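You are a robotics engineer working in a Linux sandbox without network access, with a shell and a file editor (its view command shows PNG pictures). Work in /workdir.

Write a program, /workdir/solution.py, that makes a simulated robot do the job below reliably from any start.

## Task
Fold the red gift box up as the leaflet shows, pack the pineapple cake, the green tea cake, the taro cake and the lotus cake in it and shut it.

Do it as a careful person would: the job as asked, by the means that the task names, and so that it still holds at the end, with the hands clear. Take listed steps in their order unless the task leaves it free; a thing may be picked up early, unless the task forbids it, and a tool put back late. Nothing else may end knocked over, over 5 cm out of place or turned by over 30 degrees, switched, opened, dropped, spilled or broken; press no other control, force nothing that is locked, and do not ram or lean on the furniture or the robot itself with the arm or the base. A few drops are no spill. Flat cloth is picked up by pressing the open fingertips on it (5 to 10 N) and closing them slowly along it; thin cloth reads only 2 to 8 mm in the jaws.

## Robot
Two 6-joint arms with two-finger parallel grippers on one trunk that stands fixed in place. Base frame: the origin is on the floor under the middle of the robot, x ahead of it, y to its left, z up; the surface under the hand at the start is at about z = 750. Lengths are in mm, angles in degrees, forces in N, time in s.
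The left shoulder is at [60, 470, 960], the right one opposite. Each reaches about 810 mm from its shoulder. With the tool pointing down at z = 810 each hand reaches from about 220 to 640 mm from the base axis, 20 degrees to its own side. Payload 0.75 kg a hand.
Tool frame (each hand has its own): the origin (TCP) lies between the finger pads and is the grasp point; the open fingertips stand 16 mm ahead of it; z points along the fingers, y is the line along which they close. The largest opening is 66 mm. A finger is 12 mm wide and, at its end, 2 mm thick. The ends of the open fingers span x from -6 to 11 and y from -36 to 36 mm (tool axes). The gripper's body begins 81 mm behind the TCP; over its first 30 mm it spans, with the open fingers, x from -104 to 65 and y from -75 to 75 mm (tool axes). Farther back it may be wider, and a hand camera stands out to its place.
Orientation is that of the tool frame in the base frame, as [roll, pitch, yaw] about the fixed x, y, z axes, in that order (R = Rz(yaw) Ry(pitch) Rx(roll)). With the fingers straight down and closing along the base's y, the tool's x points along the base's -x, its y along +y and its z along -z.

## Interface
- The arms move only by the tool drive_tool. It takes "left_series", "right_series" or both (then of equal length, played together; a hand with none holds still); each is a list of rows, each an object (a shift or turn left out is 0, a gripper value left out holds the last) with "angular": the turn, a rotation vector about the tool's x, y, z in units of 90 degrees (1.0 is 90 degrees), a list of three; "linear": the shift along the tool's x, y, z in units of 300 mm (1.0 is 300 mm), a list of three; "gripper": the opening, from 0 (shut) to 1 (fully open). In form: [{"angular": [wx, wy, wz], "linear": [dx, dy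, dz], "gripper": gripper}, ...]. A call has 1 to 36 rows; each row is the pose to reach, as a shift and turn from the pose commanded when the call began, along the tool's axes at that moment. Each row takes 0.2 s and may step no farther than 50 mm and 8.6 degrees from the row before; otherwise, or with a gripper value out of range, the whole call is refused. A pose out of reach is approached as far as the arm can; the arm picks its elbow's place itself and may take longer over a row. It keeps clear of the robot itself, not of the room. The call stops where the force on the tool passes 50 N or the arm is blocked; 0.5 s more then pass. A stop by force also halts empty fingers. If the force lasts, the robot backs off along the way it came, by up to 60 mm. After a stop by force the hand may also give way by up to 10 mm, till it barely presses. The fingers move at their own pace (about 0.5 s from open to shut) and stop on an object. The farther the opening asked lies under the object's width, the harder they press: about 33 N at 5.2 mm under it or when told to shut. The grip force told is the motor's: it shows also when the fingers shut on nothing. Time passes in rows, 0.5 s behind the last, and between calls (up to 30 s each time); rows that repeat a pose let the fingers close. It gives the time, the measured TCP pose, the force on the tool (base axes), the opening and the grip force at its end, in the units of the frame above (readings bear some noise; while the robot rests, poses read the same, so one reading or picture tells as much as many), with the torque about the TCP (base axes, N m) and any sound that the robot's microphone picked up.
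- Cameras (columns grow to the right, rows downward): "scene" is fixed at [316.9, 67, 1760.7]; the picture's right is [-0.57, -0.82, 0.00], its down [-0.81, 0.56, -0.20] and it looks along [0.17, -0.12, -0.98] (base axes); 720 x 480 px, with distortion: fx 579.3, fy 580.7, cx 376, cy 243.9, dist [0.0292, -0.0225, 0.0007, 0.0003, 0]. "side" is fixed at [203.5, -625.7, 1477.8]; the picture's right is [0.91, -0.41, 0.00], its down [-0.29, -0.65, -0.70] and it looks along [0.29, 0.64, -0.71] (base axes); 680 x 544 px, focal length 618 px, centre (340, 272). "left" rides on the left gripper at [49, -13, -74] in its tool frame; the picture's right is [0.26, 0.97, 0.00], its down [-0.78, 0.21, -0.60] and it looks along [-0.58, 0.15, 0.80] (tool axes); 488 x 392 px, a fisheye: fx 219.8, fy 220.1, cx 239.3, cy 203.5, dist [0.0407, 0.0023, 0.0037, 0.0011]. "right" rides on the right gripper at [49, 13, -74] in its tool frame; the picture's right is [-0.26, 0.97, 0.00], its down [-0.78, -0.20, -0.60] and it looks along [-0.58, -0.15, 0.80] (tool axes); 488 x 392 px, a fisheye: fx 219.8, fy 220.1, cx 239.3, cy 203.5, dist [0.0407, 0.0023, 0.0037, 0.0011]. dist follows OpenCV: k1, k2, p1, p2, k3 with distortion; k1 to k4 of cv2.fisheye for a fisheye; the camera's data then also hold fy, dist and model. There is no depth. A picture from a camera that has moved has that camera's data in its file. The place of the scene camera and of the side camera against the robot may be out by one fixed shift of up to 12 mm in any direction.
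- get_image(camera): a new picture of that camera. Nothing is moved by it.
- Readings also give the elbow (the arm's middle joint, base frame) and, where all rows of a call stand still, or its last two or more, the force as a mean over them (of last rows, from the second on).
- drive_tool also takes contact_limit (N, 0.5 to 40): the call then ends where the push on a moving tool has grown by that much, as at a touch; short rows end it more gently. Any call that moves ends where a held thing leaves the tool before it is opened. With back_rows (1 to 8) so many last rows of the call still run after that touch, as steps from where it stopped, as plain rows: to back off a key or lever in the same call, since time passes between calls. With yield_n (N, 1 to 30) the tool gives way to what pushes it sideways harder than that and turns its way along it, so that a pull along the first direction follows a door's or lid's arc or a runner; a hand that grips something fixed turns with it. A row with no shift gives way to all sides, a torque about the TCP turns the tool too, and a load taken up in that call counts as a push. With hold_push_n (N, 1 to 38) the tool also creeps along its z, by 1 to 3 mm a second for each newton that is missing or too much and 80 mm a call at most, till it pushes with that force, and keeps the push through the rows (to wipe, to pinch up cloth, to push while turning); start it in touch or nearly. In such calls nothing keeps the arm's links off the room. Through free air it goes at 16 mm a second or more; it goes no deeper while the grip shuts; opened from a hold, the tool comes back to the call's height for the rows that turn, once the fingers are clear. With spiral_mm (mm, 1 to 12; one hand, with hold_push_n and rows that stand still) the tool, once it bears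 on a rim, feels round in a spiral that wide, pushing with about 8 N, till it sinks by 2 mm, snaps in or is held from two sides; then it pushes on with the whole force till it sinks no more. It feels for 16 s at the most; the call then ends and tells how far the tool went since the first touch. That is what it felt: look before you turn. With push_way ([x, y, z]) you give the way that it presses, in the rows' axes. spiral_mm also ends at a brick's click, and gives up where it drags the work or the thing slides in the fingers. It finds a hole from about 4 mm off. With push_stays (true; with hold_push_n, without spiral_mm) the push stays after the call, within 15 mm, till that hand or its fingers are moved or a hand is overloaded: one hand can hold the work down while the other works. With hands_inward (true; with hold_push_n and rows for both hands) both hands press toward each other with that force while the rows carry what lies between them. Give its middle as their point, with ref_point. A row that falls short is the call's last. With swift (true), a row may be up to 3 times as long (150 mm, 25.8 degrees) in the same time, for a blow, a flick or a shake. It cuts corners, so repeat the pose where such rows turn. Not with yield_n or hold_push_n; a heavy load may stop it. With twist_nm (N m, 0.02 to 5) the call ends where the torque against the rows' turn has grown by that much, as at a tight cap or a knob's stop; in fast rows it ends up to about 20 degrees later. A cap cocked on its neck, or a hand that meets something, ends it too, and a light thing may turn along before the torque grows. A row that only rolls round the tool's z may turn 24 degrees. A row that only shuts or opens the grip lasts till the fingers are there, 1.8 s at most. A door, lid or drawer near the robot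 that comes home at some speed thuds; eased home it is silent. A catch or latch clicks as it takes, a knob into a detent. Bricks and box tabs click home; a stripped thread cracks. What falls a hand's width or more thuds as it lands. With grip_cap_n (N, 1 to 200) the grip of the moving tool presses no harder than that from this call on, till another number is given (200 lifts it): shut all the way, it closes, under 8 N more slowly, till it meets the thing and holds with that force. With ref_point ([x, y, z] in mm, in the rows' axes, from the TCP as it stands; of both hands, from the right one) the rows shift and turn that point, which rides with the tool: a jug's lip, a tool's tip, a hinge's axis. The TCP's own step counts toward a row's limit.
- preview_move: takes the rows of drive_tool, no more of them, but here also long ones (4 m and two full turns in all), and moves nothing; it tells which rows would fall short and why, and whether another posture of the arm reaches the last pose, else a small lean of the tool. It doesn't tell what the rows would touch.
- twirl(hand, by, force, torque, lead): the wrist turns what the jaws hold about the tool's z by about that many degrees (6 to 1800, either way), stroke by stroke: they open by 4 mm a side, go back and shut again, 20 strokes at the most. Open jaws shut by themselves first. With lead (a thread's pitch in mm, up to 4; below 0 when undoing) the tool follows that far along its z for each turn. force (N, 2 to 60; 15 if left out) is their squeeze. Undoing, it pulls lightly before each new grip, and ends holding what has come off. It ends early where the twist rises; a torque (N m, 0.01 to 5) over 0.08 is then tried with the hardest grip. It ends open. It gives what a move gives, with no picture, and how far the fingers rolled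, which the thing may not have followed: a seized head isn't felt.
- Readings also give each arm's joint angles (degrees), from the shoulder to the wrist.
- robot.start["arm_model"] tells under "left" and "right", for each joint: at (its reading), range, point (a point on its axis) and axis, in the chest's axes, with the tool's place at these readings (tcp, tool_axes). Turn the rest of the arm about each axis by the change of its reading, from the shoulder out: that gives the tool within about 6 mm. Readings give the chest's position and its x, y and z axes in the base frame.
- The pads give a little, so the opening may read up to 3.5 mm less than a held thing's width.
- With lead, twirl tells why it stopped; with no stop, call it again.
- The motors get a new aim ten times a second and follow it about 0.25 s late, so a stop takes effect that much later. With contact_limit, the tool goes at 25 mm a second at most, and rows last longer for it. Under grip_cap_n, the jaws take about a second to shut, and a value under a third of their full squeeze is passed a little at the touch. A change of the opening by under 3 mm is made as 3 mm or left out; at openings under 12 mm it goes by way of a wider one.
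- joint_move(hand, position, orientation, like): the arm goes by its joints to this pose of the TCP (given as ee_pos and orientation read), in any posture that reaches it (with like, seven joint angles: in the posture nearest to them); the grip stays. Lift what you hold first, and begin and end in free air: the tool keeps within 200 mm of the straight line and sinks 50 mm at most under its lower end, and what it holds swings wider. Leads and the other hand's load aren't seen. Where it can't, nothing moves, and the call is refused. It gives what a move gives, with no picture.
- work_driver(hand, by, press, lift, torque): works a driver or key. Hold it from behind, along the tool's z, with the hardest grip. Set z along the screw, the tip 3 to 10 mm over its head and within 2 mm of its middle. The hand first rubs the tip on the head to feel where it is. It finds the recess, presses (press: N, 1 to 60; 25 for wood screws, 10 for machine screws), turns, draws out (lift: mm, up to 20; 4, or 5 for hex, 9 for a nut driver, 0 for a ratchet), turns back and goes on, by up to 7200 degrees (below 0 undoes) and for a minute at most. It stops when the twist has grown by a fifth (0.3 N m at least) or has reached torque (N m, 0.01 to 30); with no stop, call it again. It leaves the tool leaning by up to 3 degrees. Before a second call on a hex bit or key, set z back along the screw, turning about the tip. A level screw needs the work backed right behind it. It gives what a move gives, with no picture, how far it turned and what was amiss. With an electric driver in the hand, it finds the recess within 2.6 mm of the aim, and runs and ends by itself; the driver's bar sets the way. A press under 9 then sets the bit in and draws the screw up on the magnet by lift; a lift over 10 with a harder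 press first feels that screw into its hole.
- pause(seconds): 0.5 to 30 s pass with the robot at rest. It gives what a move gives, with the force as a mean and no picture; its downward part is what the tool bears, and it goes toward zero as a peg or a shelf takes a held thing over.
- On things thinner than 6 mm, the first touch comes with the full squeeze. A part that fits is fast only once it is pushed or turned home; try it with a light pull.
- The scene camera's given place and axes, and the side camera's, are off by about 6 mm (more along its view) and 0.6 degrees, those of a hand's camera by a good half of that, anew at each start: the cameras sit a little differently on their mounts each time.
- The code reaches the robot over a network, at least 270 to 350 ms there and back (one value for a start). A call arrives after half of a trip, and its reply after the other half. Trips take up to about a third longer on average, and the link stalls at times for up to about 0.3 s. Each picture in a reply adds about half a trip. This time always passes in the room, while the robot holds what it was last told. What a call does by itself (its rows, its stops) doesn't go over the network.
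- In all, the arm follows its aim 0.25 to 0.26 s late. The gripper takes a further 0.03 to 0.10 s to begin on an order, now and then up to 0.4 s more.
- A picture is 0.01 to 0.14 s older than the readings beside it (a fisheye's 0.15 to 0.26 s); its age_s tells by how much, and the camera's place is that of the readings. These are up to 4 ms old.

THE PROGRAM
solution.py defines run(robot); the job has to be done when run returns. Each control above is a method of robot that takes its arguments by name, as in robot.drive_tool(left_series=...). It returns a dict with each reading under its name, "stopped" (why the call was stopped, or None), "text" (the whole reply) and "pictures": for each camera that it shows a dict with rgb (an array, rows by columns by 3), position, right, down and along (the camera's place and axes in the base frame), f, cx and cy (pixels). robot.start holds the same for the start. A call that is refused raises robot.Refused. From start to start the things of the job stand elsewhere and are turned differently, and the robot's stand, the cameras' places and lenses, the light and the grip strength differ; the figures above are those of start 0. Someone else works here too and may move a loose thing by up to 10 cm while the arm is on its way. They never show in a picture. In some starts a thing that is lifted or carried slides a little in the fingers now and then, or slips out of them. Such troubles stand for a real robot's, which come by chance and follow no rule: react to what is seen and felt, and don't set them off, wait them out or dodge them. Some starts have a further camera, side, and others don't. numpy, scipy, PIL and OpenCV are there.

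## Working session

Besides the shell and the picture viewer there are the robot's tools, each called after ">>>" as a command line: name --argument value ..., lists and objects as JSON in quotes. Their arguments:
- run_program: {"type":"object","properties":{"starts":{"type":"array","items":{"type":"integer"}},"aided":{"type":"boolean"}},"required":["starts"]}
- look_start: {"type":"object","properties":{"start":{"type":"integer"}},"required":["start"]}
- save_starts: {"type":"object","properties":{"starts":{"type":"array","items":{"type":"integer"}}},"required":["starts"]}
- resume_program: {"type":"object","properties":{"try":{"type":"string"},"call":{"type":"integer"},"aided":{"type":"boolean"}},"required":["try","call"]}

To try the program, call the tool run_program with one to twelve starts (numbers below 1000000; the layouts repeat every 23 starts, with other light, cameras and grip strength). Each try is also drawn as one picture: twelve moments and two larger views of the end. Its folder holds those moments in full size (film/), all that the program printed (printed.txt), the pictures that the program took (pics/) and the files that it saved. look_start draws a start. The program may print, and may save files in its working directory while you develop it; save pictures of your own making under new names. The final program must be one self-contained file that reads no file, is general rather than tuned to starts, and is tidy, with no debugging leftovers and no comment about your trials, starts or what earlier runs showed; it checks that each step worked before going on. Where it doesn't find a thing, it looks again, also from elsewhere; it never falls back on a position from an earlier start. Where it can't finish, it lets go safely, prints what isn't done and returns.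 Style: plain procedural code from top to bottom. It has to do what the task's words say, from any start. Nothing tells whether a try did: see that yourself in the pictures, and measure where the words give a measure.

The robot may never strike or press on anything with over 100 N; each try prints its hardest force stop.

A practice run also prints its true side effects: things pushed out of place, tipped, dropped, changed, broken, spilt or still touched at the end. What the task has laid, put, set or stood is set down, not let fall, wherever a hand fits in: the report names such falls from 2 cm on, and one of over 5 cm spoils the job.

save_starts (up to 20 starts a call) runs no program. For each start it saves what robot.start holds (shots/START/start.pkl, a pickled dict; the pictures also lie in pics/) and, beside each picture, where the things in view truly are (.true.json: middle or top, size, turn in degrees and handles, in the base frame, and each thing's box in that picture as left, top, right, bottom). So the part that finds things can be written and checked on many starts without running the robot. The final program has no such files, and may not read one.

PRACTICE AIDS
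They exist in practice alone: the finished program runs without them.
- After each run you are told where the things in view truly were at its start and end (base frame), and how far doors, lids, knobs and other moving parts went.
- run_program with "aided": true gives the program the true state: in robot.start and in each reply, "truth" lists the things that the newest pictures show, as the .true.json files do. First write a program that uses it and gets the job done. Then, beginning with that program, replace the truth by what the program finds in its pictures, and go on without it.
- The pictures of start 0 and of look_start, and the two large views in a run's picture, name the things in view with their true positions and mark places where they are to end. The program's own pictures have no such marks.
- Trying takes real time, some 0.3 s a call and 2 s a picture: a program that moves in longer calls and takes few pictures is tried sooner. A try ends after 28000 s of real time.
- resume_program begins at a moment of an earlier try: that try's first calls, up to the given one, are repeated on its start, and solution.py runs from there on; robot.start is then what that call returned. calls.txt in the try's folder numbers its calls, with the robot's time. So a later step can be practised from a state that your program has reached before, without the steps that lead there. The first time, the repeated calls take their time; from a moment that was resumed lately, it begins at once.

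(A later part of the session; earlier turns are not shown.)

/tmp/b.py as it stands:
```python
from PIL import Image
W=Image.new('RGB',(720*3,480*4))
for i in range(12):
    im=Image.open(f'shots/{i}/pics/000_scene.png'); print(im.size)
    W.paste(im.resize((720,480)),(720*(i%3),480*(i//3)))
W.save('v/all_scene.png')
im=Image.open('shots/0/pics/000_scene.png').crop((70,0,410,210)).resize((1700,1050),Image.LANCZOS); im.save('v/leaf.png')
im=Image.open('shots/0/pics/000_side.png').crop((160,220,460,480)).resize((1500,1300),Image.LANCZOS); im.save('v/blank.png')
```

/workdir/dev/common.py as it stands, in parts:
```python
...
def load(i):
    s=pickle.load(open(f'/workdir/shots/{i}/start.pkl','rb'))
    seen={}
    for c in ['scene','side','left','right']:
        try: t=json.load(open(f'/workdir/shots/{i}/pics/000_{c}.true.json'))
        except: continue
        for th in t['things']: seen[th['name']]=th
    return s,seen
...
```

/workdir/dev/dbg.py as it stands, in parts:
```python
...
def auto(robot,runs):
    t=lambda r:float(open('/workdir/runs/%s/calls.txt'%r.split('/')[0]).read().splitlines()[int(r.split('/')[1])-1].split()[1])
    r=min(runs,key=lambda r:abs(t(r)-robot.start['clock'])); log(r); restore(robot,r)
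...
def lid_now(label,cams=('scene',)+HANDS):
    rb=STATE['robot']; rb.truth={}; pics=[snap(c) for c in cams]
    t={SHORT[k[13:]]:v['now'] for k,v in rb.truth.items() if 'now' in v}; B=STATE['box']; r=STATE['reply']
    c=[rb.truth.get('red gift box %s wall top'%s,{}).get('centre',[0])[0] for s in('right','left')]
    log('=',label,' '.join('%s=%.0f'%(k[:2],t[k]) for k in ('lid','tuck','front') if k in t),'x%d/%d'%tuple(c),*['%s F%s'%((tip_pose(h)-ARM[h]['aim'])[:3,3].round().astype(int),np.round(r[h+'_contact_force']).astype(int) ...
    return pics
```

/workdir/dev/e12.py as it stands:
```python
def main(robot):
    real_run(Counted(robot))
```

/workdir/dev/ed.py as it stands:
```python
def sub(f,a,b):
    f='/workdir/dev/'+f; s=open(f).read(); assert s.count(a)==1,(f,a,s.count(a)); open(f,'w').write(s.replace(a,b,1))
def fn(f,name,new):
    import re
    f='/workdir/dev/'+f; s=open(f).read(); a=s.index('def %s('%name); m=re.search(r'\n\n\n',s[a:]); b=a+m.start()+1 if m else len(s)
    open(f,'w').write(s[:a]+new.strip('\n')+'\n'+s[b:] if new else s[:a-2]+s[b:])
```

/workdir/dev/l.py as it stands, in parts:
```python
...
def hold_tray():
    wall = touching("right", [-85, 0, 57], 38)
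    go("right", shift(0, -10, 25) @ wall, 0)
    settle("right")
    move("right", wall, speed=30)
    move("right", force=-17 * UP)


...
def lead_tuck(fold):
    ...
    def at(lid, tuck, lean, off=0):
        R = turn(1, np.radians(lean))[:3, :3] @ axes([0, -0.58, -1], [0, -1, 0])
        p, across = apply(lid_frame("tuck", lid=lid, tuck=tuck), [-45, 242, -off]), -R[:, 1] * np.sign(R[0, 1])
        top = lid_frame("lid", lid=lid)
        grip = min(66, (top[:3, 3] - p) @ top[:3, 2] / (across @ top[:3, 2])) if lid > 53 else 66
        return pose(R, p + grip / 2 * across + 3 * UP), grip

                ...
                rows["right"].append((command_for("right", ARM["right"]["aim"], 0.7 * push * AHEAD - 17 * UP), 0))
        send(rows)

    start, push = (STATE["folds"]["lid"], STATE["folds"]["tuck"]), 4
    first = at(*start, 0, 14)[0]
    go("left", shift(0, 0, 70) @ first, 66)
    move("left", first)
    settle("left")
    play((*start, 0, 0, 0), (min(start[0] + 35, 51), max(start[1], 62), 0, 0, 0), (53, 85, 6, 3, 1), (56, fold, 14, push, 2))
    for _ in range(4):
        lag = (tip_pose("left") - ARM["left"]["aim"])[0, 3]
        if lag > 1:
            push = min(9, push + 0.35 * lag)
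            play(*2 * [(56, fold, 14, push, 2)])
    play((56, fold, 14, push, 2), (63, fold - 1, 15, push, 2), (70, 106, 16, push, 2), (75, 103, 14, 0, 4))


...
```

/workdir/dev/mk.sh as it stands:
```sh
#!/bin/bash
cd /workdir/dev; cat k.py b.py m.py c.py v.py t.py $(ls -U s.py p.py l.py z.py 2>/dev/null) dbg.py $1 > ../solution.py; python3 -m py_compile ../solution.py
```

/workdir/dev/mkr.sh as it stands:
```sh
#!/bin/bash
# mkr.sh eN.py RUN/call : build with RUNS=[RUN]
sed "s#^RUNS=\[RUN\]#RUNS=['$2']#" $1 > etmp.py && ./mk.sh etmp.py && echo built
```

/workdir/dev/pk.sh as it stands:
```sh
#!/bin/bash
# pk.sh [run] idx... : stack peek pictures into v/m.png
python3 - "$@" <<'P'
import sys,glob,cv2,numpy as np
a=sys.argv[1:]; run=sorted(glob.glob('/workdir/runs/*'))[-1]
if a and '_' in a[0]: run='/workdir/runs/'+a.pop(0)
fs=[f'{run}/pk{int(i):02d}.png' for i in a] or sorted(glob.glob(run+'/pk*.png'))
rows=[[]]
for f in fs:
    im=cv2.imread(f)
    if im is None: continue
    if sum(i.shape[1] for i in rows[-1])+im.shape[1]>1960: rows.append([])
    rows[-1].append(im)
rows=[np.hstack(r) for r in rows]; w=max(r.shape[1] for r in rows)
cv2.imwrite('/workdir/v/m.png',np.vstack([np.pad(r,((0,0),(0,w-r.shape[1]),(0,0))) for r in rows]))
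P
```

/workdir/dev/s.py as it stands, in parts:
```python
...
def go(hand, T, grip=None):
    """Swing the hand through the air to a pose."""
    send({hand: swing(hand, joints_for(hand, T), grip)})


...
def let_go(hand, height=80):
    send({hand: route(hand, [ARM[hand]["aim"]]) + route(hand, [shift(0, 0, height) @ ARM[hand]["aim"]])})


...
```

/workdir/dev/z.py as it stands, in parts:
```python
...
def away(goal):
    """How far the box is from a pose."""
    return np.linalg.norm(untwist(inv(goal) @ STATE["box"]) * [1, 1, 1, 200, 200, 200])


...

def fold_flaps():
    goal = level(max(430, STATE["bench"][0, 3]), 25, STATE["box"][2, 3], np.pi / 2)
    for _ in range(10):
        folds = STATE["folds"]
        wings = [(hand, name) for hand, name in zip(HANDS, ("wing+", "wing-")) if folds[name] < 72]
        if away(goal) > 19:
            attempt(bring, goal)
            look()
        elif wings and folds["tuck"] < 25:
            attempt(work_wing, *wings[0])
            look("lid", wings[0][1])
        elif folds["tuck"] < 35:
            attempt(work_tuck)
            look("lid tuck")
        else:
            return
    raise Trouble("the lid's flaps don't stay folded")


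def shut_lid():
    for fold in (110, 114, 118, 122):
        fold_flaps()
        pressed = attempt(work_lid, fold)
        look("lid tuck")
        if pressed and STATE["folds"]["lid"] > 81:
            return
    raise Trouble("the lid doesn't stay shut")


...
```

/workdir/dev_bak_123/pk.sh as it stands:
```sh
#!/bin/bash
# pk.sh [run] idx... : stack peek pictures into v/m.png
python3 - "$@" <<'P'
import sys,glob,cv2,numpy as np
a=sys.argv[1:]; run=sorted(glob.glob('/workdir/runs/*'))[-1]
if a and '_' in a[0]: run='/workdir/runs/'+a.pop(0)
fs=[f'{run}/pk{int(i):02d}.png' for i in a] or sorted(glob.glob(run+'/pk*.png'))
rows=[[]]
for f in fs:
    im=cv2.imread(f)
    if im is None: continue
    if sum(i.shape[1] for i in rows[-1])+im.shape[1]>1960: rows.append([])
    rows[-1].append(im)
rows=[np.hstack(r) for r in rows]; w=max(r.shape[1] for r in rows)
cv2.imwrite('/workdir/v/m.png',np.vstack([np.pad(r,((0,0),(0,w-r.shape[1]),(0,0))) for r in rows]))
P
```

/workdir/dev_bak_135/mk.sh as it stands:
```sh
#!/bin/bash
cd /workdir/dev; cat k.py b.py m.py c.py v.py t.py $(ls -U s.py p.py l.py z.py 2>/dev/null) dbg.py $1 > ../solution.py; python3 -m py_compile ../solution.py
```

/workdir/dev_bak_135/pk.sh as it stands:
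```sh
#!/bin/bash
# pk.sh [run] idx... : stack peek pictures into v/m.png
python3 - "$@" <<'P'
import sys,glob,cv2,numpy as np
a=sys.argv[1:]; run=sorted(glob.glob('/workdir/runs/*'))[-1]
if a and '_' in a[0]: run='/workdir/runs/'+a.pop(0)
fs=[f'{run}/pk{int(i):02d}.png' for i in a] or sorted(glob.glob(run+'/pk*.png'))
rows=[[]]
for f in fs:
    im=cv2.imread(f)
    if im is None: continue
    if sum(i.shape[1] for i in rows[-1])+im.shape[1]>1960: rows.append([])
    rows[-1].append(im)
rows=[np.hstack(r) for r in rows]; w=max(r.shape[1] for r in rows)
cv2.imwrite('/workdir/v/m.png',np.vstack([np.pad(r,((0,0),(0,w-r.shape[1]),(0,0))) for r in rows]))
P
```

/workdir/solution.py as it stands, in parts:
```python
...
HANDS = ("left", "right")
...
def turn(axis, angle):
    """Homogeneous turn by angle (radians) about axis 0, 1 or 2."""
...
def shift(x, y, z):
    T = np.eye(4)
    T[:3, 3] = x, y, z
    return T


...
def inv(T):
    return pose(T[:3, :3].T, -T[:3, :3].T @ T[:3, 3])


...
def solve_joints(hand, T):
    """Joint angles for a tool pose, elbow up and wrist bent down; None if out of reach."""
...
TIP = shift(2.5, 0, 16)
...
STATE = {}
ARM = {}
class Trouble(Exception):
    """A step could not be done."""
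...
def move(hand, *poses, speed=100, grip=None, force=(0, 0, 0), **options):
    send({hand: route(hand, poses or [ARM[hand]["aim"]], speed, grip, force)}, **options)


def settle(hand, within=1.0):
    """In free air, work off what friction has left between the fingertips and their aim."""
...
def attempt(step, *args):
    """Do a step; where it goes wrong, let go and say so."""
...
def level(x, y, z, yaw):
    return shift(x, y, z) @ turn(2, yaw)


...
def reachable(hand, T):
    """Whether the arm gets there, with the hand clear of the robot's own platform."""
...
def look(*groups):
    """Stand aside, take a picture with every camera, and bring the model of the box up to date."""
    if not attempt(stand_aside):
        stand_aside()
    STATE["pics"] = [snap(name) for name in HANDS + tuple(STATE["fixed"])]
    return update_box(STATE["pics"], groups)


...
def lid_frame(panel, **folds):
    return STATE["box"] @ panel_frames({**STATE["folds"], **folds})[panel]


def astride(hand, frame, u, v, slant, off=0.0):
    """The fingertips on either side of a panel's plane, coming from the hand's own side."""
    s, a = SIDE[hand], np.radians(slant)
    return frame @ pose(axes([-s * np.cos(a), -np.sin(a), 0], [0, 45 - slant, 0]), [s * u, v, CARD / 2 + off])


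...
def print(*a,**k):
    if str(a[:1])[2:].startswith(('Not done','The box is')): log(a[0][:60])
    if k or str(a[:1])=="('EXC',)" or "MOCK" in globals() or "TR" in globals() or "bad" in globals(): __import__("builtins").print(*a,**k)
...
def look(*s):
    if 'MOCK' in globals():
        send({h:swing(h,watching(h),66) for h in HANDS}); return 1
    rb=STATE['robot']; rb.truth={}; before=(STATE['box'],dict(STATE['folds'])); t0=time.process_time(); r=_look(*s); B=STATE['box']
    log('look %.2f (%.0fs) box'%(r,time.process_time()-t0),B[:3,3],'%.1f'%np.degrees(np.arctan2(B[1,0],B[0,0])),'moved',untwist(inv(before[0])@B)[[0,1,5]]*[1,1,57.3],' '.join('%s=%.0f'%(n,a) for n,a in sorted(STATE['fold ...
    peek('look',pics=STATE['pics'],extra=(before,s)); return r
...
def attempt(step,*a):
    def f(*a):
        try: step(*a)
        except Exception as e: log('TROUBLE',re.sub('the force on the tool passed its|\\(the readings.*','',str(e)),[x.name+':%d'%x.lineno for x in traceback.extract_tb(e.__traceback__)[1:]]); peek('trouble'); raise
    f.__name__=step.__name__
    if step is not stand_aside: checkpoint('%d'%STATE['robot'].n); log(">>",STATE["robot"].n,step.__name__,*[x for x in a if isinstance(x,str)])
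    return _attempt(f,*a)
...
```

```bash
cd /workdir/dev && ./pk.sh 197_start1070 0 3 4 5 6 && sed -n 1,60p b.py
```

```text
# ---------------------------------------------------------------- the box

def mirrored(half):
    return half + [(-u, v) for u, v in half[::-1]]


def make_panels():
    """name -> (parent, axis of the crease, its sense, its place, outline in the flat blank)."""
    notch = [(11 * np.sin(a), -107 + 11 * np.cos(a)) for a in np.radians([10, 30, 50, 70, 90])]
    panels = {
        "floor": (None, 0, 0, 0, mirrored([(88.3, -54), (88.3, 54)])),
        "front": ("floor", 0, -1, -54, mirrored(notch + [(85, -107), (85, -54)])),
        "back": ("floor", 0, 1, 54, mirrored([(85, 54), (85, 107)])),
        "lid": ("back", 0, 1, 107, mirrored([(77, 107), (77, 211.4)])),
        "tuck": ("lid", 0, 1, 211.4, mirrored([(72, 211.4), (72, 238), (69.7, 246), (65, 252.5), (58, 256.7), (50, 258)])),
    }
    ear = [(85, 56), (131, 57), (135, 61), (135, 88.5), (110, 103), (85, 104.5)]
    wing = [(77, 108.5), (89, 113), (99, 121), (110, 135), (120.5, 154), (120.5, 189.5), (77, 204.5)]
    for s, n in ((1, "+"), (-1, "-")):
        for name, parent, at, outline in (
                ("outer", "floor", 88.3, [(88.3, -55), (142, -55), (142, 55), (88.3, 55)]),
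                ("top", "outer" + n, 141.3, [(141.3, -51), (148.1, -51), (148.1, 51), (141.3, 51)]),
                ("inner", "top" + n, 148.1, [(148.1, -51), (199.3, -48), (199.3, 48), (148.1, 51)]),
                ("fear", "front", 85, [(u, -v) for u, v in ear[::-1]]),
                ("bear", "back", 85, ear),
                ("wing", "lid", 77, wing)):
            panels[name + n] = (parent, 1, -s, s * at, [(s * u, v) for u, v in outline[::s]])
    return panels


PANELS = make_panels()
FLAT = dict.fromkeys(PANELS, 0.0)
CARD = 3.0


def panel_frames(folds):
    """Where each panel of the flat blank lies in the box's frame, for fold angles in degrees."""
    frames = {}
    for name, (parent, axis, sense, at, _) in PANELS.items():
        if parent is None:
            frames[name] = np.eye(4)
            continue
        p = np.array([at * axis, at * (1 - axis), CARD / 2])
        frames[name] = frames[parent] @ shift(*p) @ turn(axis, sense * np.radians(folds[name])) @ shift(*-p)
    return frames


def make_rims():
    """name -> points along the panel's outline and the outward direction at each."""
    rims = {}
    for name, panel in PANELS.items():
        corners = np.array(panel[4], float)
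        points, normals, dense = [], [], []
        for a, b in zip(corners, np.roll(corners, -1, 0)):
            n = max(1, int(np.linalg.norm(b - a) / 5))
            d = unit(b - a)
            points += [np.r_[a + (b - a) * (i + 0.5) / n, 0] for i in range(n)]
            dense += [np.r_[a + (b - a) * i / n, 0] for i in range(n)]
```

View /workdir/v/m.png

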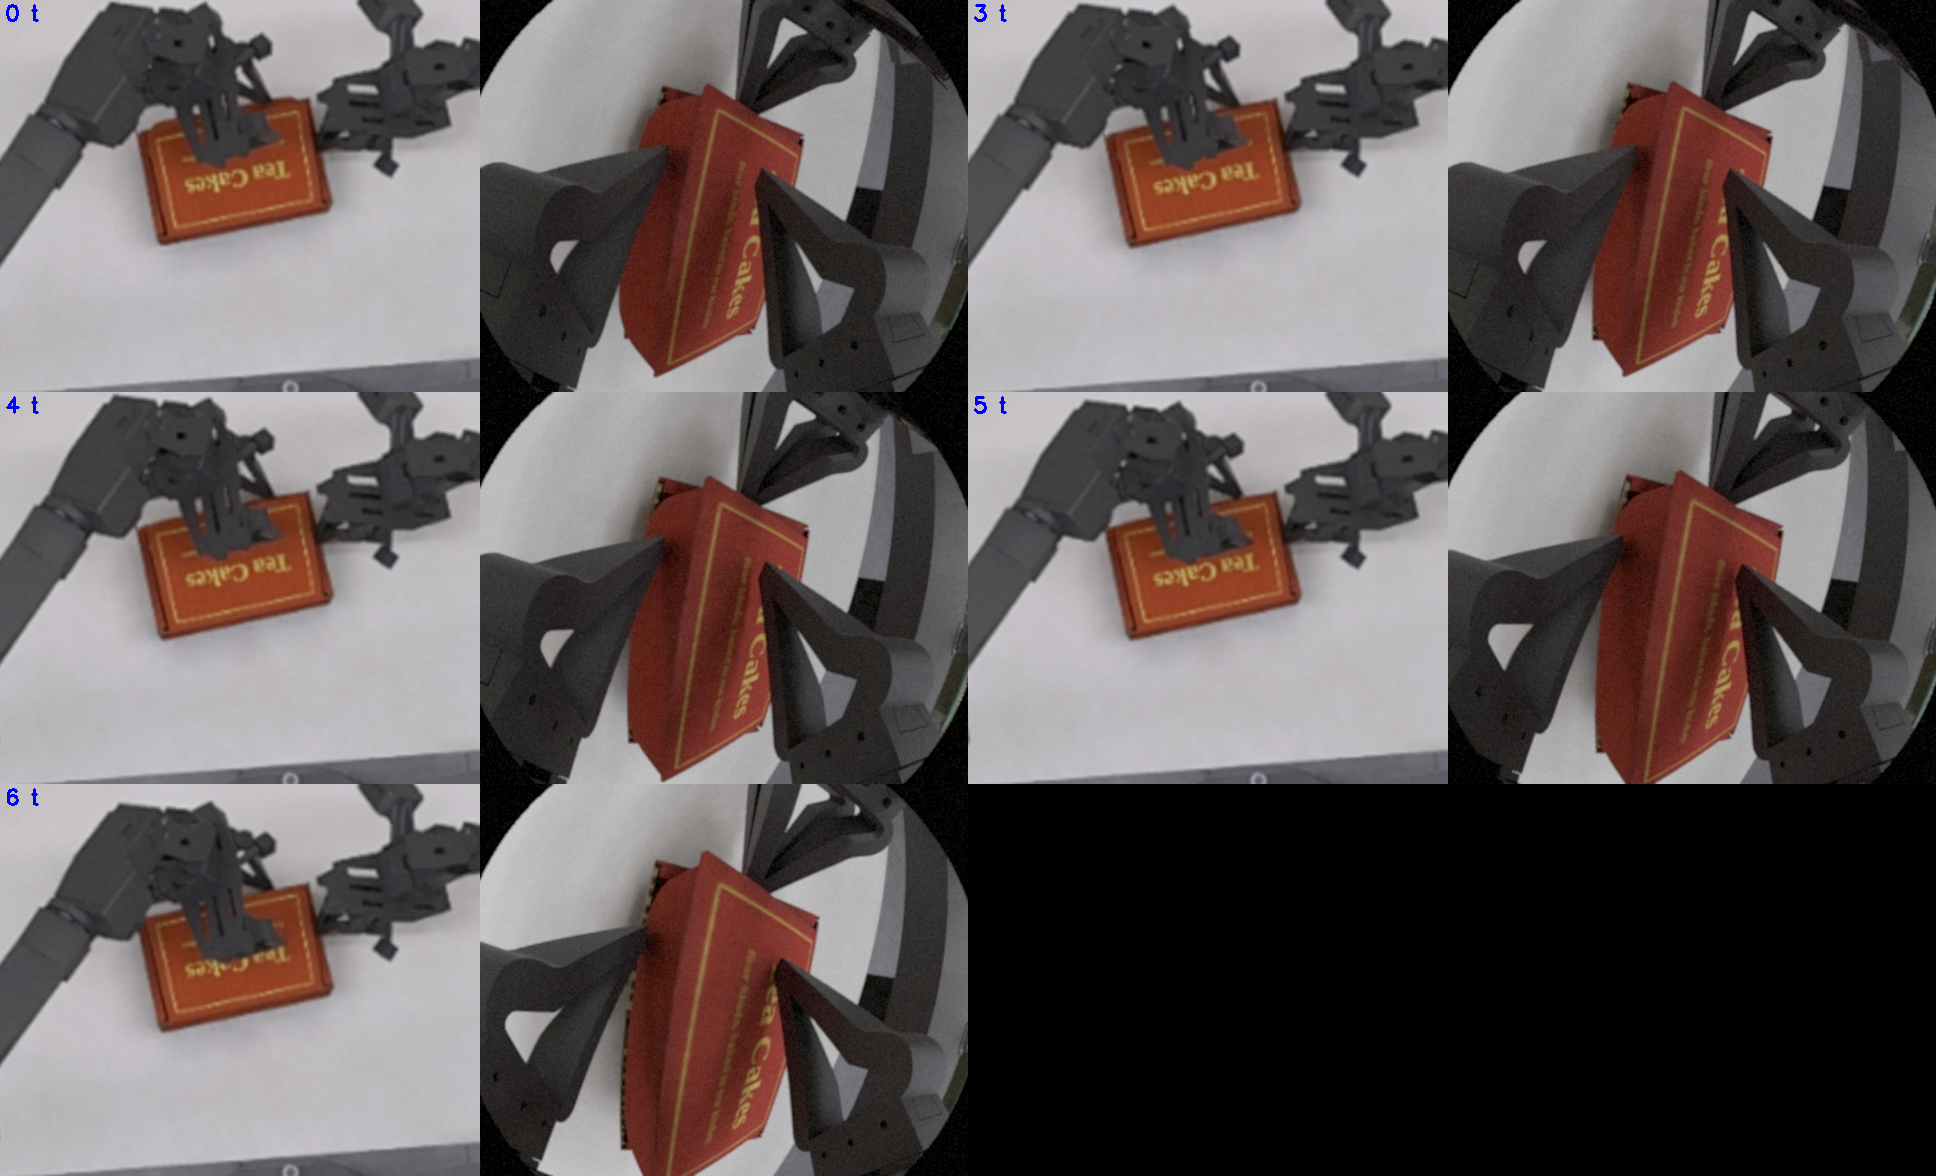

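```bash
cd /workdir/dev; for r in ../runs/194_* ../runs/133_*; do echo $(basename $r) $(grep -A1 "work_tuck" $r/log.txt | grep -o "lid=[-0-9]*\|tuck=[-0-9]*" | tr '\n' ' ') "|" $(grep -c "work_lid" $r/log.txt) $(grep -A2 "work_lid" $r/log.txt | grep -o "moved.[^]]*\]" | head -1); done
```

```text
194_start1063 lid=-29 tuck=53 | 1 moved [-0.9 6.8 -0.2]
194_start1064 | 0
194_start1065 lid=-29 tuck=50 | 1 moved [6. 8.8 5. ]
194_start1066 lid=-27 tuck=49 | 1 moved [1.1 1.6 0.1]
194_start1067 lid=-27 tuck=50 | 1 moved [ 0.2 7.6 -0.7]
194_start1068 lid=-29 tuck=51 | 1
194_start1069 lid=-27 tuck=48 | 1
194_start1070 lid=-28 tuck=49 | 4 moved [-0.3 19.2 3.1]
194_start1071 lid=-27 tuck=51 | 1 moved [0.4 0.5 0.4]
194_start1072 lid=-28 tuck=50 | 1
194_start1073 lid=-28 tuck=49 | 3 moved [ 5.8 16.6 9.6]
194_start1074 | 0
133_start1014 | 0
133_start1015 lid=-28 tuck=48 | 1 moved [0. 9.3 4. ]
133_start1016 lid=-26 tuck=19 lid=-28 tuck=22 lid=-28 tuck=20 lid=-28 tuck=22 lid=-27 tuck=55 | 1 moved [2.3 2.3 0.8]
133_start1017 lid=-27 tuck=25 lid=-29 tuck=29 lid=-29 tuck=23 lid=-28 tuck=27 lid=-29 tuck=55 | 1 moved [ 6.7 13.8 6.3]
133_start1018 | 0
133_start1019 lid=-28 tuck=51 | 1 moved [ 1. 5.4 -1.4]
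133_start1020 | 0
133_start1021 lid=-26 tuck=21 lid=-27 tuck=22 lid=-27 tuck=54 | 5 moved [ 31.5 -21.7 -0.9]
```

```bash
cd /workdir/dev && cat > an54.py <<'E'
exec(open('/workdir/solution.py').read())
import builtins; print=builtins.print
st,arm,n=pickle.load(open('/workdir/runs/194_start1070/657.ck','rb')); STATE.update(st); ARM.update(arm)
for slant,u in ((68,0),(55,0),(46,0),(30,20),(15,45)):
    print('slant',slant)
    for a,b in ((50,65),(50,50),(50,38),(35,50),(20,50),(0,50),(-28,0),(-48,108),(-48,121),(-60,121),(-60,128),(-70,128),(-60,50),(-80,50)):
        T=astride('left',lid_frame('tuck',lid=a,tuck=b),u,221,slant); q=solve_joints('left',inv(ARM['left']['base'])@T@inv(TIP))
        print('  ',a,b,reachable('left',T),None if q is None else np.degrees(q).round())
E
python3 an54.py
```

```text
slant 68
   50 65 False None
   50 50 False None
   50 38 False None
   35 50 False None
   20 50 False None
   0 50 True [ 38.  65.  23.  51. 110. -32.]
   -28 0 True [ 66.  17. 104. -31.  30.  -6.]
   -48 108 True [ 42.  53.  59.  55.  98. -44.]
   -48 121 True [ 40.  62.  51.  63. 107. -38.]
   -60 121 True [ 42.  54.  63.  55.  96. -46.]
   -60 128 True [ 41.  58.  58.  60. 101. -43.]
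   -70 128 True [ 43.  52.  67.  54.  92. -49.]
   -60 50 True [ 64.  20. 103.   1.  32. -29.]
   -80 50 False [ 74.  23. 113. -60.  24.  30.]
slant 55
   50 65 False None
   50 50 False None
   50 38 False None
   35 50 False None
   20 50 False None
   0 50 True [ 36.  50.  56.  56.  91. -46.]
   -28 0 False [ 62.  13. 114. -28.  10. -12.]
   -48 108 True [ 39.  46.  76.  63.  86. -53.]
   -48 121 True [ 38.  53.  71.  69.  94. -47.]
   -60 121 True [ 40.  47.  79.  64.  84. -55.]
   -60 128 True [ 39.  51.  76.  67.  89. -52.]
   -70 128 True [ 41.  46.  82.  64.  81. -59.]
   -60 50 True [ 60.  17. 113.  32.  17. -62.]
   -80 50 False [  71.   21.  122. -121.   14.   88.]
slant 46
   50 65 False None
   50 50 False None
   50 38 False None
   35 50 False None
   20 50 True [ 31.  64.  42.  72.  99. -34.]
   0 50 True [ 34.  44.  69.  63.  83. -53.]
   -28 0 False [  59.   13.  119.  128.    5. -169.]
   -48 108 True [ 38.  42.  86.  71.  79. -60.]
   -48 121 True [ 37.  48.  82.  76.  87. -53.]
   -60 121 True [ 39.  43.  89.  73.  78. -63.]
   -60 128 True [ 38.  47.  86.  75.  83. -59.]
   -70 128 True [ 40.  43.  91.  73.  75. -67.]
   -60 50 True [  57.   17.  119.   86.   15. -117.]
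   -80 50 False [  67.   22.  127. -168.   21.  132.]
slant 30
   50 65 False [ 26.  73.  52.  99.  99. 167.]
   50 50 False [ 25.  70.  51.  92.  96. 157.]
   50 38 True [ 25.  67.  53.  86.  94. 148.]
   35 50 True [ 26.  59.  63.  86.  92. 142.]
   20 50 True [ 28.  49.  75.  81.  85. 127.]
   0 50 True [ 31.  37.  91.  79.  73. 108.]
   -28 0 True [ 49.  15. 128. 135.  34.  -5.]
   -48 108 True [ 36.  36. 106.  88.  73. 102.]
   -48 121 True [ 35.  41. 103.  90.  80. 111.]
   -60 121 True [ 36.  38. 108.  90.  73.  99.]
   -60 128 True [ 36.  41. 106.  91.  76. 104.]
   -70 128 True [ 37.  39. 110.  92.  71.  93.]
   -60 50 True [ 50.  20. 130. 127.  38.  15.]
   -80 50 False [ 58.  27. 135. 160.  47. -28.]
slant 15
   50 65 True [ 23.  59.  79. 101.  88. 155.]
   50 50 True [ 23.  57.  79.  98.  86. 143.]
   50 38 True [ 23.  55.  80.  95.  84. 132.]
   35 50 True [ 24.  49.  87.  96.  83. 128.]
   20 50 True [ 25.  42.  95.  95.  79. 112.]
   0 50 True [ 28.  33. 107.  97.  72.  90.]
   -28 0 True [ 40.  22. 132. 129.  59.  -9.]
   -48 108 True [ 34.  34. 120. 106.  75.  84.]
   -48 121 True [ 33.  37. 119. 106.  78.  96.]
   -60 121 False [ 35.  37. 122. 108.  76.  81.]
   -60 128 False [ 34.  39. 121. 107.  78.  87.]
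   -70 128 False [ 36.  39. 123. 110.  75.  75.]
   -60 50 False [ 42.  27. 134. 130.  63.   3.]
   -80 50 False [ 47.  36. 137. 144.  71. -27.]
```

```bash
cd /workdir/dev && cp l.py l_v4.py && cp z.py z_v4.py && PYTHONPATH=. python3 - <<'E'
from ed import *
fn('l.py','work_tuck','''def turn_tuck(place, *keys):
    """Take the tuck flap by its faces, and lead it through the given angles of the lid and the flap."""
    keys = [(STATE["folds"]["lid"], STATE["folds"]["tuck"]), *keys]
    arc = [astride("left", lid_frame("tuck", lid=a, tuck=b), *place) for A, B in zip(keys, keys[1:]) for a, b in np.linspace(A, B, 10)]
    hold_tray()
    go("left", arc[0] @ shift(0, 0, -90), 50)
    move("left", arc[0])
    settle("left", 2)
    move("left", grip=0)
    move("left", *arc, speed=70)
    move("left", grip=40)
    move("left", arc[-1] @ shift(0, 0, -70))
    let_go("right")
    STATE["folds"].update(lid=keys[-1][0], tuck=keys[-1][1] - 5)
''')
sub('l.py','if lid > 53 else 66','if lid > 47 else 66')
sub('l.py','(min(start[0] + 35, 51), max','(start[0] + 35, max')
fn('z.py','fold_flaps','''def fold_flaps(crease):
    """Get the lid ready to be shut: leaning back, with its wings in and its tuck flap creased by that many degrees."""
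    goal, worked = level(max(430, STATE["bench"][0, 3]), 25, STATE["box"][2, 3], np.pi / 2), []
    for _ in range(14):
        folds = STATE["folds"]
        wings = [(hand, name) for hand, name in zip(HANDS, ("wing+", "wing-")) if folds[name] < 87 - 15 * worked.count(name)]
        if away(goal) > 19:
            attempt(bring, goal)
            look()
        elif folds["lid"] >= 68:
            return
        elif folds["lid"] > 0:
            attempt(turn_tuck, (45, 236, 22), (-72, 85), (-18, 42))
            look("lid tuck")
        elif wings and folds["tuck"] < 25:
            worked += [wings[0][1]] * attempt(work_wing, *wings[0])
            look("lid", wings[0][1])
        elif folds["tuck"] < max(35, crease - 53 - 18 * worked.count("tuck")):
            worked += ["tuck"] * attempt(turn_tuck, (0, 221, 68), (60 - crease, crease), (-30, crease - 53))
            look("lid tuck")
        else:
            return
    raise Trouble("the lid's flaps don't stay folded")
''')
sub('z.py','''    for fold in (110, 114, 118, 122):
        fold_flaps()''','''    for crease, fold in ((110, 110), (121, 112), (127, 116), (115, 120)):
        fold_flaps(crease)''')
E
sed -i 's/def fold_flaps(crease)/def fold_flaps(bend)/; s/max(35, crease - 53/max(35, bend - 53/; s/(60 - crease, crease), (-30, crease - 53)/(60 - bend, bend), (-30, bend - 53)/; s/for crease, fold in/for bend, fold in/; s/fold_flaps(crease)/fold_flaps(bend)/' z.py
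cat > an54.py <<'E'
exec(open('/workdir/solution.py').read())
import builtins; print=builtins.print
st,arm,n=pickle.load(open('/workdir/runs/194_start1070/657.ck','rb')); STATE.update(st); ARM.update(arm)
B=STATE['box']
for dx,dy in ((0,0),(-15,0),(15,0),(0,15),(0,-15)):
  STATE['box']=shift(dx,dy,0)@B
  for slant,u in ((22,45),(26,45)):
    print(dx,dy,slant,[int(reachable('left',astride('left',lid_frame('tuck',lid=a,tuck=b),u,236,slant)@shift(0,0,z))) for a,b,z in ((66,95,0),(55,70,0),(50,50,0),(50,38,0),(50,38,-90),(5,60,-90),(-10,60,0),(-40,70,0),(-60,80,0),(-72,85,0),(-72,100,0),(-50,68,0),(-18,42,0),(-18,42,-70))])
E
./mk.sh e12.py; python3 an54.py; grep -n "work_tuck" *.py | grep -v "^e\|_v\|^an"; sed -n '/^def hold(/,/^$/p;/^def let_go/,/^$/p;/^def go(/,/^def /p;/^def touching/,/^$/p' s.py
```

```text
0 0 22 [0, 0, 1, 1, 1, 1, 1, 1, 1, 1, 1, 1, 1, 1]
0 0 26 [0, 0, 0, 1, 0, 1, 1, 1, 1, 1, 1, 1, 1, 1]
-15 0 22 [0, 0, 1, 1, 1, 1, 1, 1, 1, 1, 0, 1, 1, 1]
-15 0 26 [0, 0, 1, 1, 1, 1, 1, 1, 1, 1, 1, 1, 1, 1]
15 0 22 [0, 0, 1, 1, 1, 1, 1, 1, 1, 1, 1, 1, 1, 1]
15 0 26 [0, 0, 0, 0, 0, 1, 1, 1, 1, 1, 1, 1, 1, 1]
0 15 22 [0, 0, 1, 1, 1, 1, 1, 1, 1, 1, 1, 1, 1, 1]
0 15 26 [0, 0, 1, 1, 1, 1, 1, 1, 1, 1, 1, 1, 1, 1]
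0 -15 22 [0, 0, 1, 1, 1, 1, 1, 1, 1, 1, 1, 1, 1, 1]
0 -15 26 [0, 0, 0, 1, 0, 1, 1, 1, 1, 1, 1, 1, 1, 1]
def go(hand, T, grip=None):
    """Swing the hand through the air to a pose."""
    send({hand: swing(hand, joints_for(hand, T), grip)})


def touching(hand, point, tilt, box=None):
def touching(hand, point, tilt, box=None):
    """The fingertips at a point in the box's frame, with the hand leaning to its own side."""
    T = leaning(hand, apply(STATE["box"] if box is None else box, point), tilt)
    if T is None:
        raise Trouble("the box is out of reach")
    return T

def hold(hand, u, v, tilt=25):
    """Press the card onto the table with the shut fingertips."""
    T = touching(hand, [u, v, CARD + 1.5], tilt)
    go(hand, shift(0, 0, 80) @ T, 0)
    send({hand: route(hand, [shift(0, 0, 10) @ T]) + route(hand, [T], 25) + route(hand, [T], force=-23 * UP)})

def let_go(hand, height=80):
    send({hand: route(hand, [ARM[hand]["aim"]]) + route(hand, [shift(0, 0, height) @ ARM[hand]["aim"]])})
```

```bash
cd /workdir/dev && cat > an54.py <<'E'
exec(open('/workdir/solution.py').read())
import builtins; print=builtins.print
st,arm,n=pickle.load(open('/workdir/runs/194_start1070/657.ck','rb')); STATE.update(st); ARM.update(arm)
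B=STATE['box']
for flip in (0,1):
 for slant,u in ((12,45),(17,45),(22,45)):
  for dx,dy in ((-12,0),(12,0)):
    STATE['box']=shift(dx,dy,0)@B
    print(flip,dx,slant,[int(reachable('left',astride('left',lid_frame('tuck',lid=a,tuck=b),u,236,slant)@shift(0,0,z)@turn(2,flip*np.pi))) for a,b,z in ((66,95,0),(55,70,0),(55,70,-90),(52,60,0),(50,38,-90),(5,60,-90),(-10,60,0),(-40,70,0),(-60,80,0),(-66,80,0),(-72,85,0),(-72,100,0),(-50,68,0),(-18,42,0),(-18,42,-70))])
E
python3 an54.py
```

```text
0 -12 12 [0, 1, 1, 1, 1, 1, 1, 1, 1, 1, 1, 0, 1, 1, 1]
0 12 12 [0, 0, 1, 1, 1, 1, 1, 1, 1, 1, 1, 1, 1, 1, 1]
0 -12 17 [0, 1, 1, 1, 1, 1, 1, 1, 1, 1, 1, 0, 1, 1, 1]
0 12 17 [0, 0, 0, 1, 1, 1, 1, 1, 1, 1, 1, 1, 1, 1, 1]
0 -12 22 [0, 0, 0, 1, 1, 1, 1, 1, 1, 1, 1, 1, 1, 1, 1]
0 12 22 [0, 0, 0, 0, 1, 1, 1, 1, 1, 1, 1, 1, 1, 1, 1]
1 -12 12 [1, 1, 1, 1, 1, 1, 1, 1, 1, 1, 1, 1, 1, 1, 1]
1 12 12 [0, 1, 1, 1, 1, 1, 1, 1, 1, 1, 1, 1, 1, 1, 1]
1 -12 17 [0, 1, 1, 1, 1, 1, 1, 1, 1, 1, 1, 1, 1, 1, 1]
1 12 17 [0, 0, 0, 1, 1, 1, 1, 1, 1, 1, 1, 1, 1, 1, 1]
1 -12 22 [0, 0, 0, 1, 1, 1, 1, 1, 1, 1, 1, 1, 1, 1, 1]
1 12 22 [0, 0, 0, 0, 1, 1, 1, 1, 1, 1, 1, 1, 1, 1, 1]
```

```bash
cd /workdir/dev && sed -i 's/(45, 236, 22), (-72, 85)/(48, 236, 12), (-72, 80)/' z.py && cat > e78.py <<'E'
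def main(robot):
    auto(robot,RUNS); global send; s0=send
    def send(c,**o):
        s0(c,**o)
        if traceback.extract_stack()[-2].name=='play': lid_now('p',('scene',))
    attempt(work_lid,110); look('lid tuck')
    if STATE['folds']['lid']>81: return
    fold_flaps(121); attempt(work_lid,112); look('lid tuck')
RUNS=[RUN]
E
./mkr.sh e78.py 194_start1070/657
```

```text
built
```

>>> resume_program --try "194_start1070" --call 657 --aided true

```text
start 1070: the program ran to its end; ended at 1517 s after 83 calls; force stops 0; side effects: none; picture: runs/198_start1070/film.png
truly, at the start (base frame, mm): red gift box middle [402.0, 71.0, 747.0], turned -165.0 degrees; pineapple cake middle [416.0, 259.0, 757.0], turned -19.0 degrees; red gift box inside top [403.0, 67.0, 749.0], turned -165.0 degrees; green tea cake middle [322.0, 255.0, 757.0], turned -136.0 degrees; taro cake middle [494.0, -397.0, 757.0], turned 37.0 degrees; lotus cake middle [283.0, -105.0, 757.0], turned 113.0 degrees; red gift box front wall middle [381.0, 149.0, 747.0], turned to 0.0 degrees (shut 90.0, open 0.0); red gift box left front ear middle [485.0, 176.0, 747.0], turned to -0.0 degrees (shut 90.0, open 0.0); red gift box right front ear middle [276.0, 119.0, 747.0], turned to -0.0 degrees (shut 90.0, open 0.0); red gift box right lid wing middle [351.0, -109.0, 747.0], turned to 0.0 degrees (shut 90.0, open 0.0); red gift box right back ear middle [318.0, -34.0, 747.0], turned to 0.0 degrees (shut 90.0, open 0.0); red gift box lid middle [444.0, -83.0, 747.0], turned to -0.0 degrees (shut 90.0, open 0.0); red gift box left outer wall middle [513.0, 102.0, 747.0], turned to -0.0 degrees (shut 90.0, open 0.0); red gift box right outer wall middle [291.0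, 41.0, 747.0], turned to -0.0 degrees (shut 90.0, open 0.0); red gift box back wall middle [423.0, -7.0, 747.0], turned to -0.0 degrees (shut 90.0, open 0.0); red gift box left wall top middle [541.0, 109.0, 747.0], turned to 0.0 degrees (shut 90.0, open 0.0)
truly, at the end (base frame, mm): red gift box left wall top middle [437.0, -56.0, 800.0], turned to 92.7 degrees (shut 90.0, open 0.0); red gift box right wall top middle [424.0, 114.0, 800.0], turned to 92.6 degrees (shut 90.0, open 0.0); red gift box left outer wall middle [437.0, -59.0, 774.0], turned to 89.5 degrees (shut 90.0, open 0.0); red gift box left lid wing middle [436.0, -48.0, 779.0], turned to 88.8 degrees (shut 90.0, open 0.0); red gift box right outer wall middle [424.0, 117.0, 774.0], turned to 89.5 degrees (shut 90.0, open 0.0); red gift box left inner wall middle [437.0, -52.0, 774.0], turned to 86.6 degrees (shut 90.0, open 0.0); red gift box right lid wing middle [424.0, 106.0, 779.0], turned to 88.8 degrees (shut 90.0, open 0.0); red gift box right inner wall middle [424.0, 110.0, 774.0], turned to 86.7 degrees (shut 90.0, open 0.0); red gift box lid middle [430.0, 29.0, 798.0], turned to 91.4 degrees (shut 90.0, open 0.0); red gift box back wall middle [377.0, 25.0, 774.0], turned to 91.1 degrees (shut 90.0, open 0.0); red gift box front wall middle [485.0, 33.0, 773.0], turned to 89.3 degrees (shut 90.0, open 0.0); leaflet middle [807.0, 16.0, 878.0], turned -91.0 degrees
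truly, parts that move: red gift box front wall turns from 90 (shut) to 0 (open) degrees: 0 at the start, 0 to 90.3 on the way, 89.3 at the end; red gift box left front ear turns from 90 (shut) to 0 (open) degrees: -0 at the start, -0 to -0 on the way, -0 at the end; red gift box right front ear turns from 90 (shut) to 0 (open) degrees: -0 at the start, -0 to -0 on the way, -0 at the end; red gift box right lid wing turns from 90 (shut) to 0 (open) degrees: 0 at the start, 0 to 88.8 on the way, 88.8 at the end; red gift box right back ear turns from 90 (shut) to 0 (open) degrees: 0 at the start, 0 to 0 on the way, 0 at the end; red gift box lid turns from 90 (shut) to 0 (open) degrees: -0 at the start, -29 to 91.5 on the way, 91.4 at the end; red gift box left outer wall turns from 90 (shut) to 0 (open) degrees: -0 at the start, -0 to 90.5 on the way, 89.5 at the end; red gift box right outer wall turns from 90 (shut) to 0 (open) degrees: -0 at the start, -0 to 89.5 on the way, 89.5 at the end
```

```bash
cd /workdir/dev && cat ../runs/198_start1070/log.txt | sed 's/back=.*inner-=90//; s/outer+=90 outer-=90 top+=90 top-=90//' | cut -c1-200
```

```text
194_start1070/657
>> 657 work_lid
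= p li=72 tu=49 fr=90 x0/427 [-14  -8  -4] F[-7  6  1] [-1  2 -1] F[-5 -2 18] w 41.0
= p li=86 tu=41 fr=90 x0/428 [-11 -10   7] F[ 7 -9  4] [ 0  3 -1] F[ 1  0 17] w 62.6
   lid r at [-64.   -9.   58.6] aim [-64. -10.  56.] F [-3.4  2.1 18.3] w 0.0
look 0.66 (3s) box [433.1  27.6 746.4] 94.1 moved [ 5.4 -5.   4.1]  lid=49  tuck=37 wing+=84 wing-=85
#0 look: back=91 front=90 inner+=87 inner-=86 lid=49 outer+=90 outer-=90 top+=93 top-=93 tuck=38 wing+=88 wing-=88 | box 432 28 747 94 t0
>> 681 turn_tuck
look 0.50 (3s) box [433.1  28.2 746.4] 94.0 moved [ 0.6 -0.1 -0. ]  lid=-15  tuck=42 wing+=86 wing-=88
#1 look: lid=-15 tuck=43 wing+=85 | box 432 28 747 94 t0
>> 698 turn_tuck
look 0.52 (3s) box [432.9  28.1 746.4] 94.2 moved [-0.1  0.2  0.1]  lid=-16  tuck=56 wing+=86 wing-=88
#2 look: tuck=56 | box 432 28 747 94 t0
>> 716 work_lid
= p li=56 tu=116 fr=90 x426/438 [-2 -1  1] F[-4  6  2] [ 0  2 -1] F[-8 -4 18] w 42.5
= p li=70 tu=106 fr=90 x426/438 [ 1 -1  4] F[10 -9  2] [ 0  3 -1] F[ 0 -2 17] w 62.6
   lid r at [-65.7  -6.8  54. ] aim [-64. -10.  56.] F [-2.9  1.7 14.8] w 0.0
look 0.55 (3s) box [431.4  29.  746.4] 94.2 moved [1.  1.4 0. ]  lid=85  tuck=85 wing+=86 wing-=88
#3 look: lid=91 tuck=88 wing+=89 | box 430 29 747 94 t0
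CHECKPOINT end call 740
```

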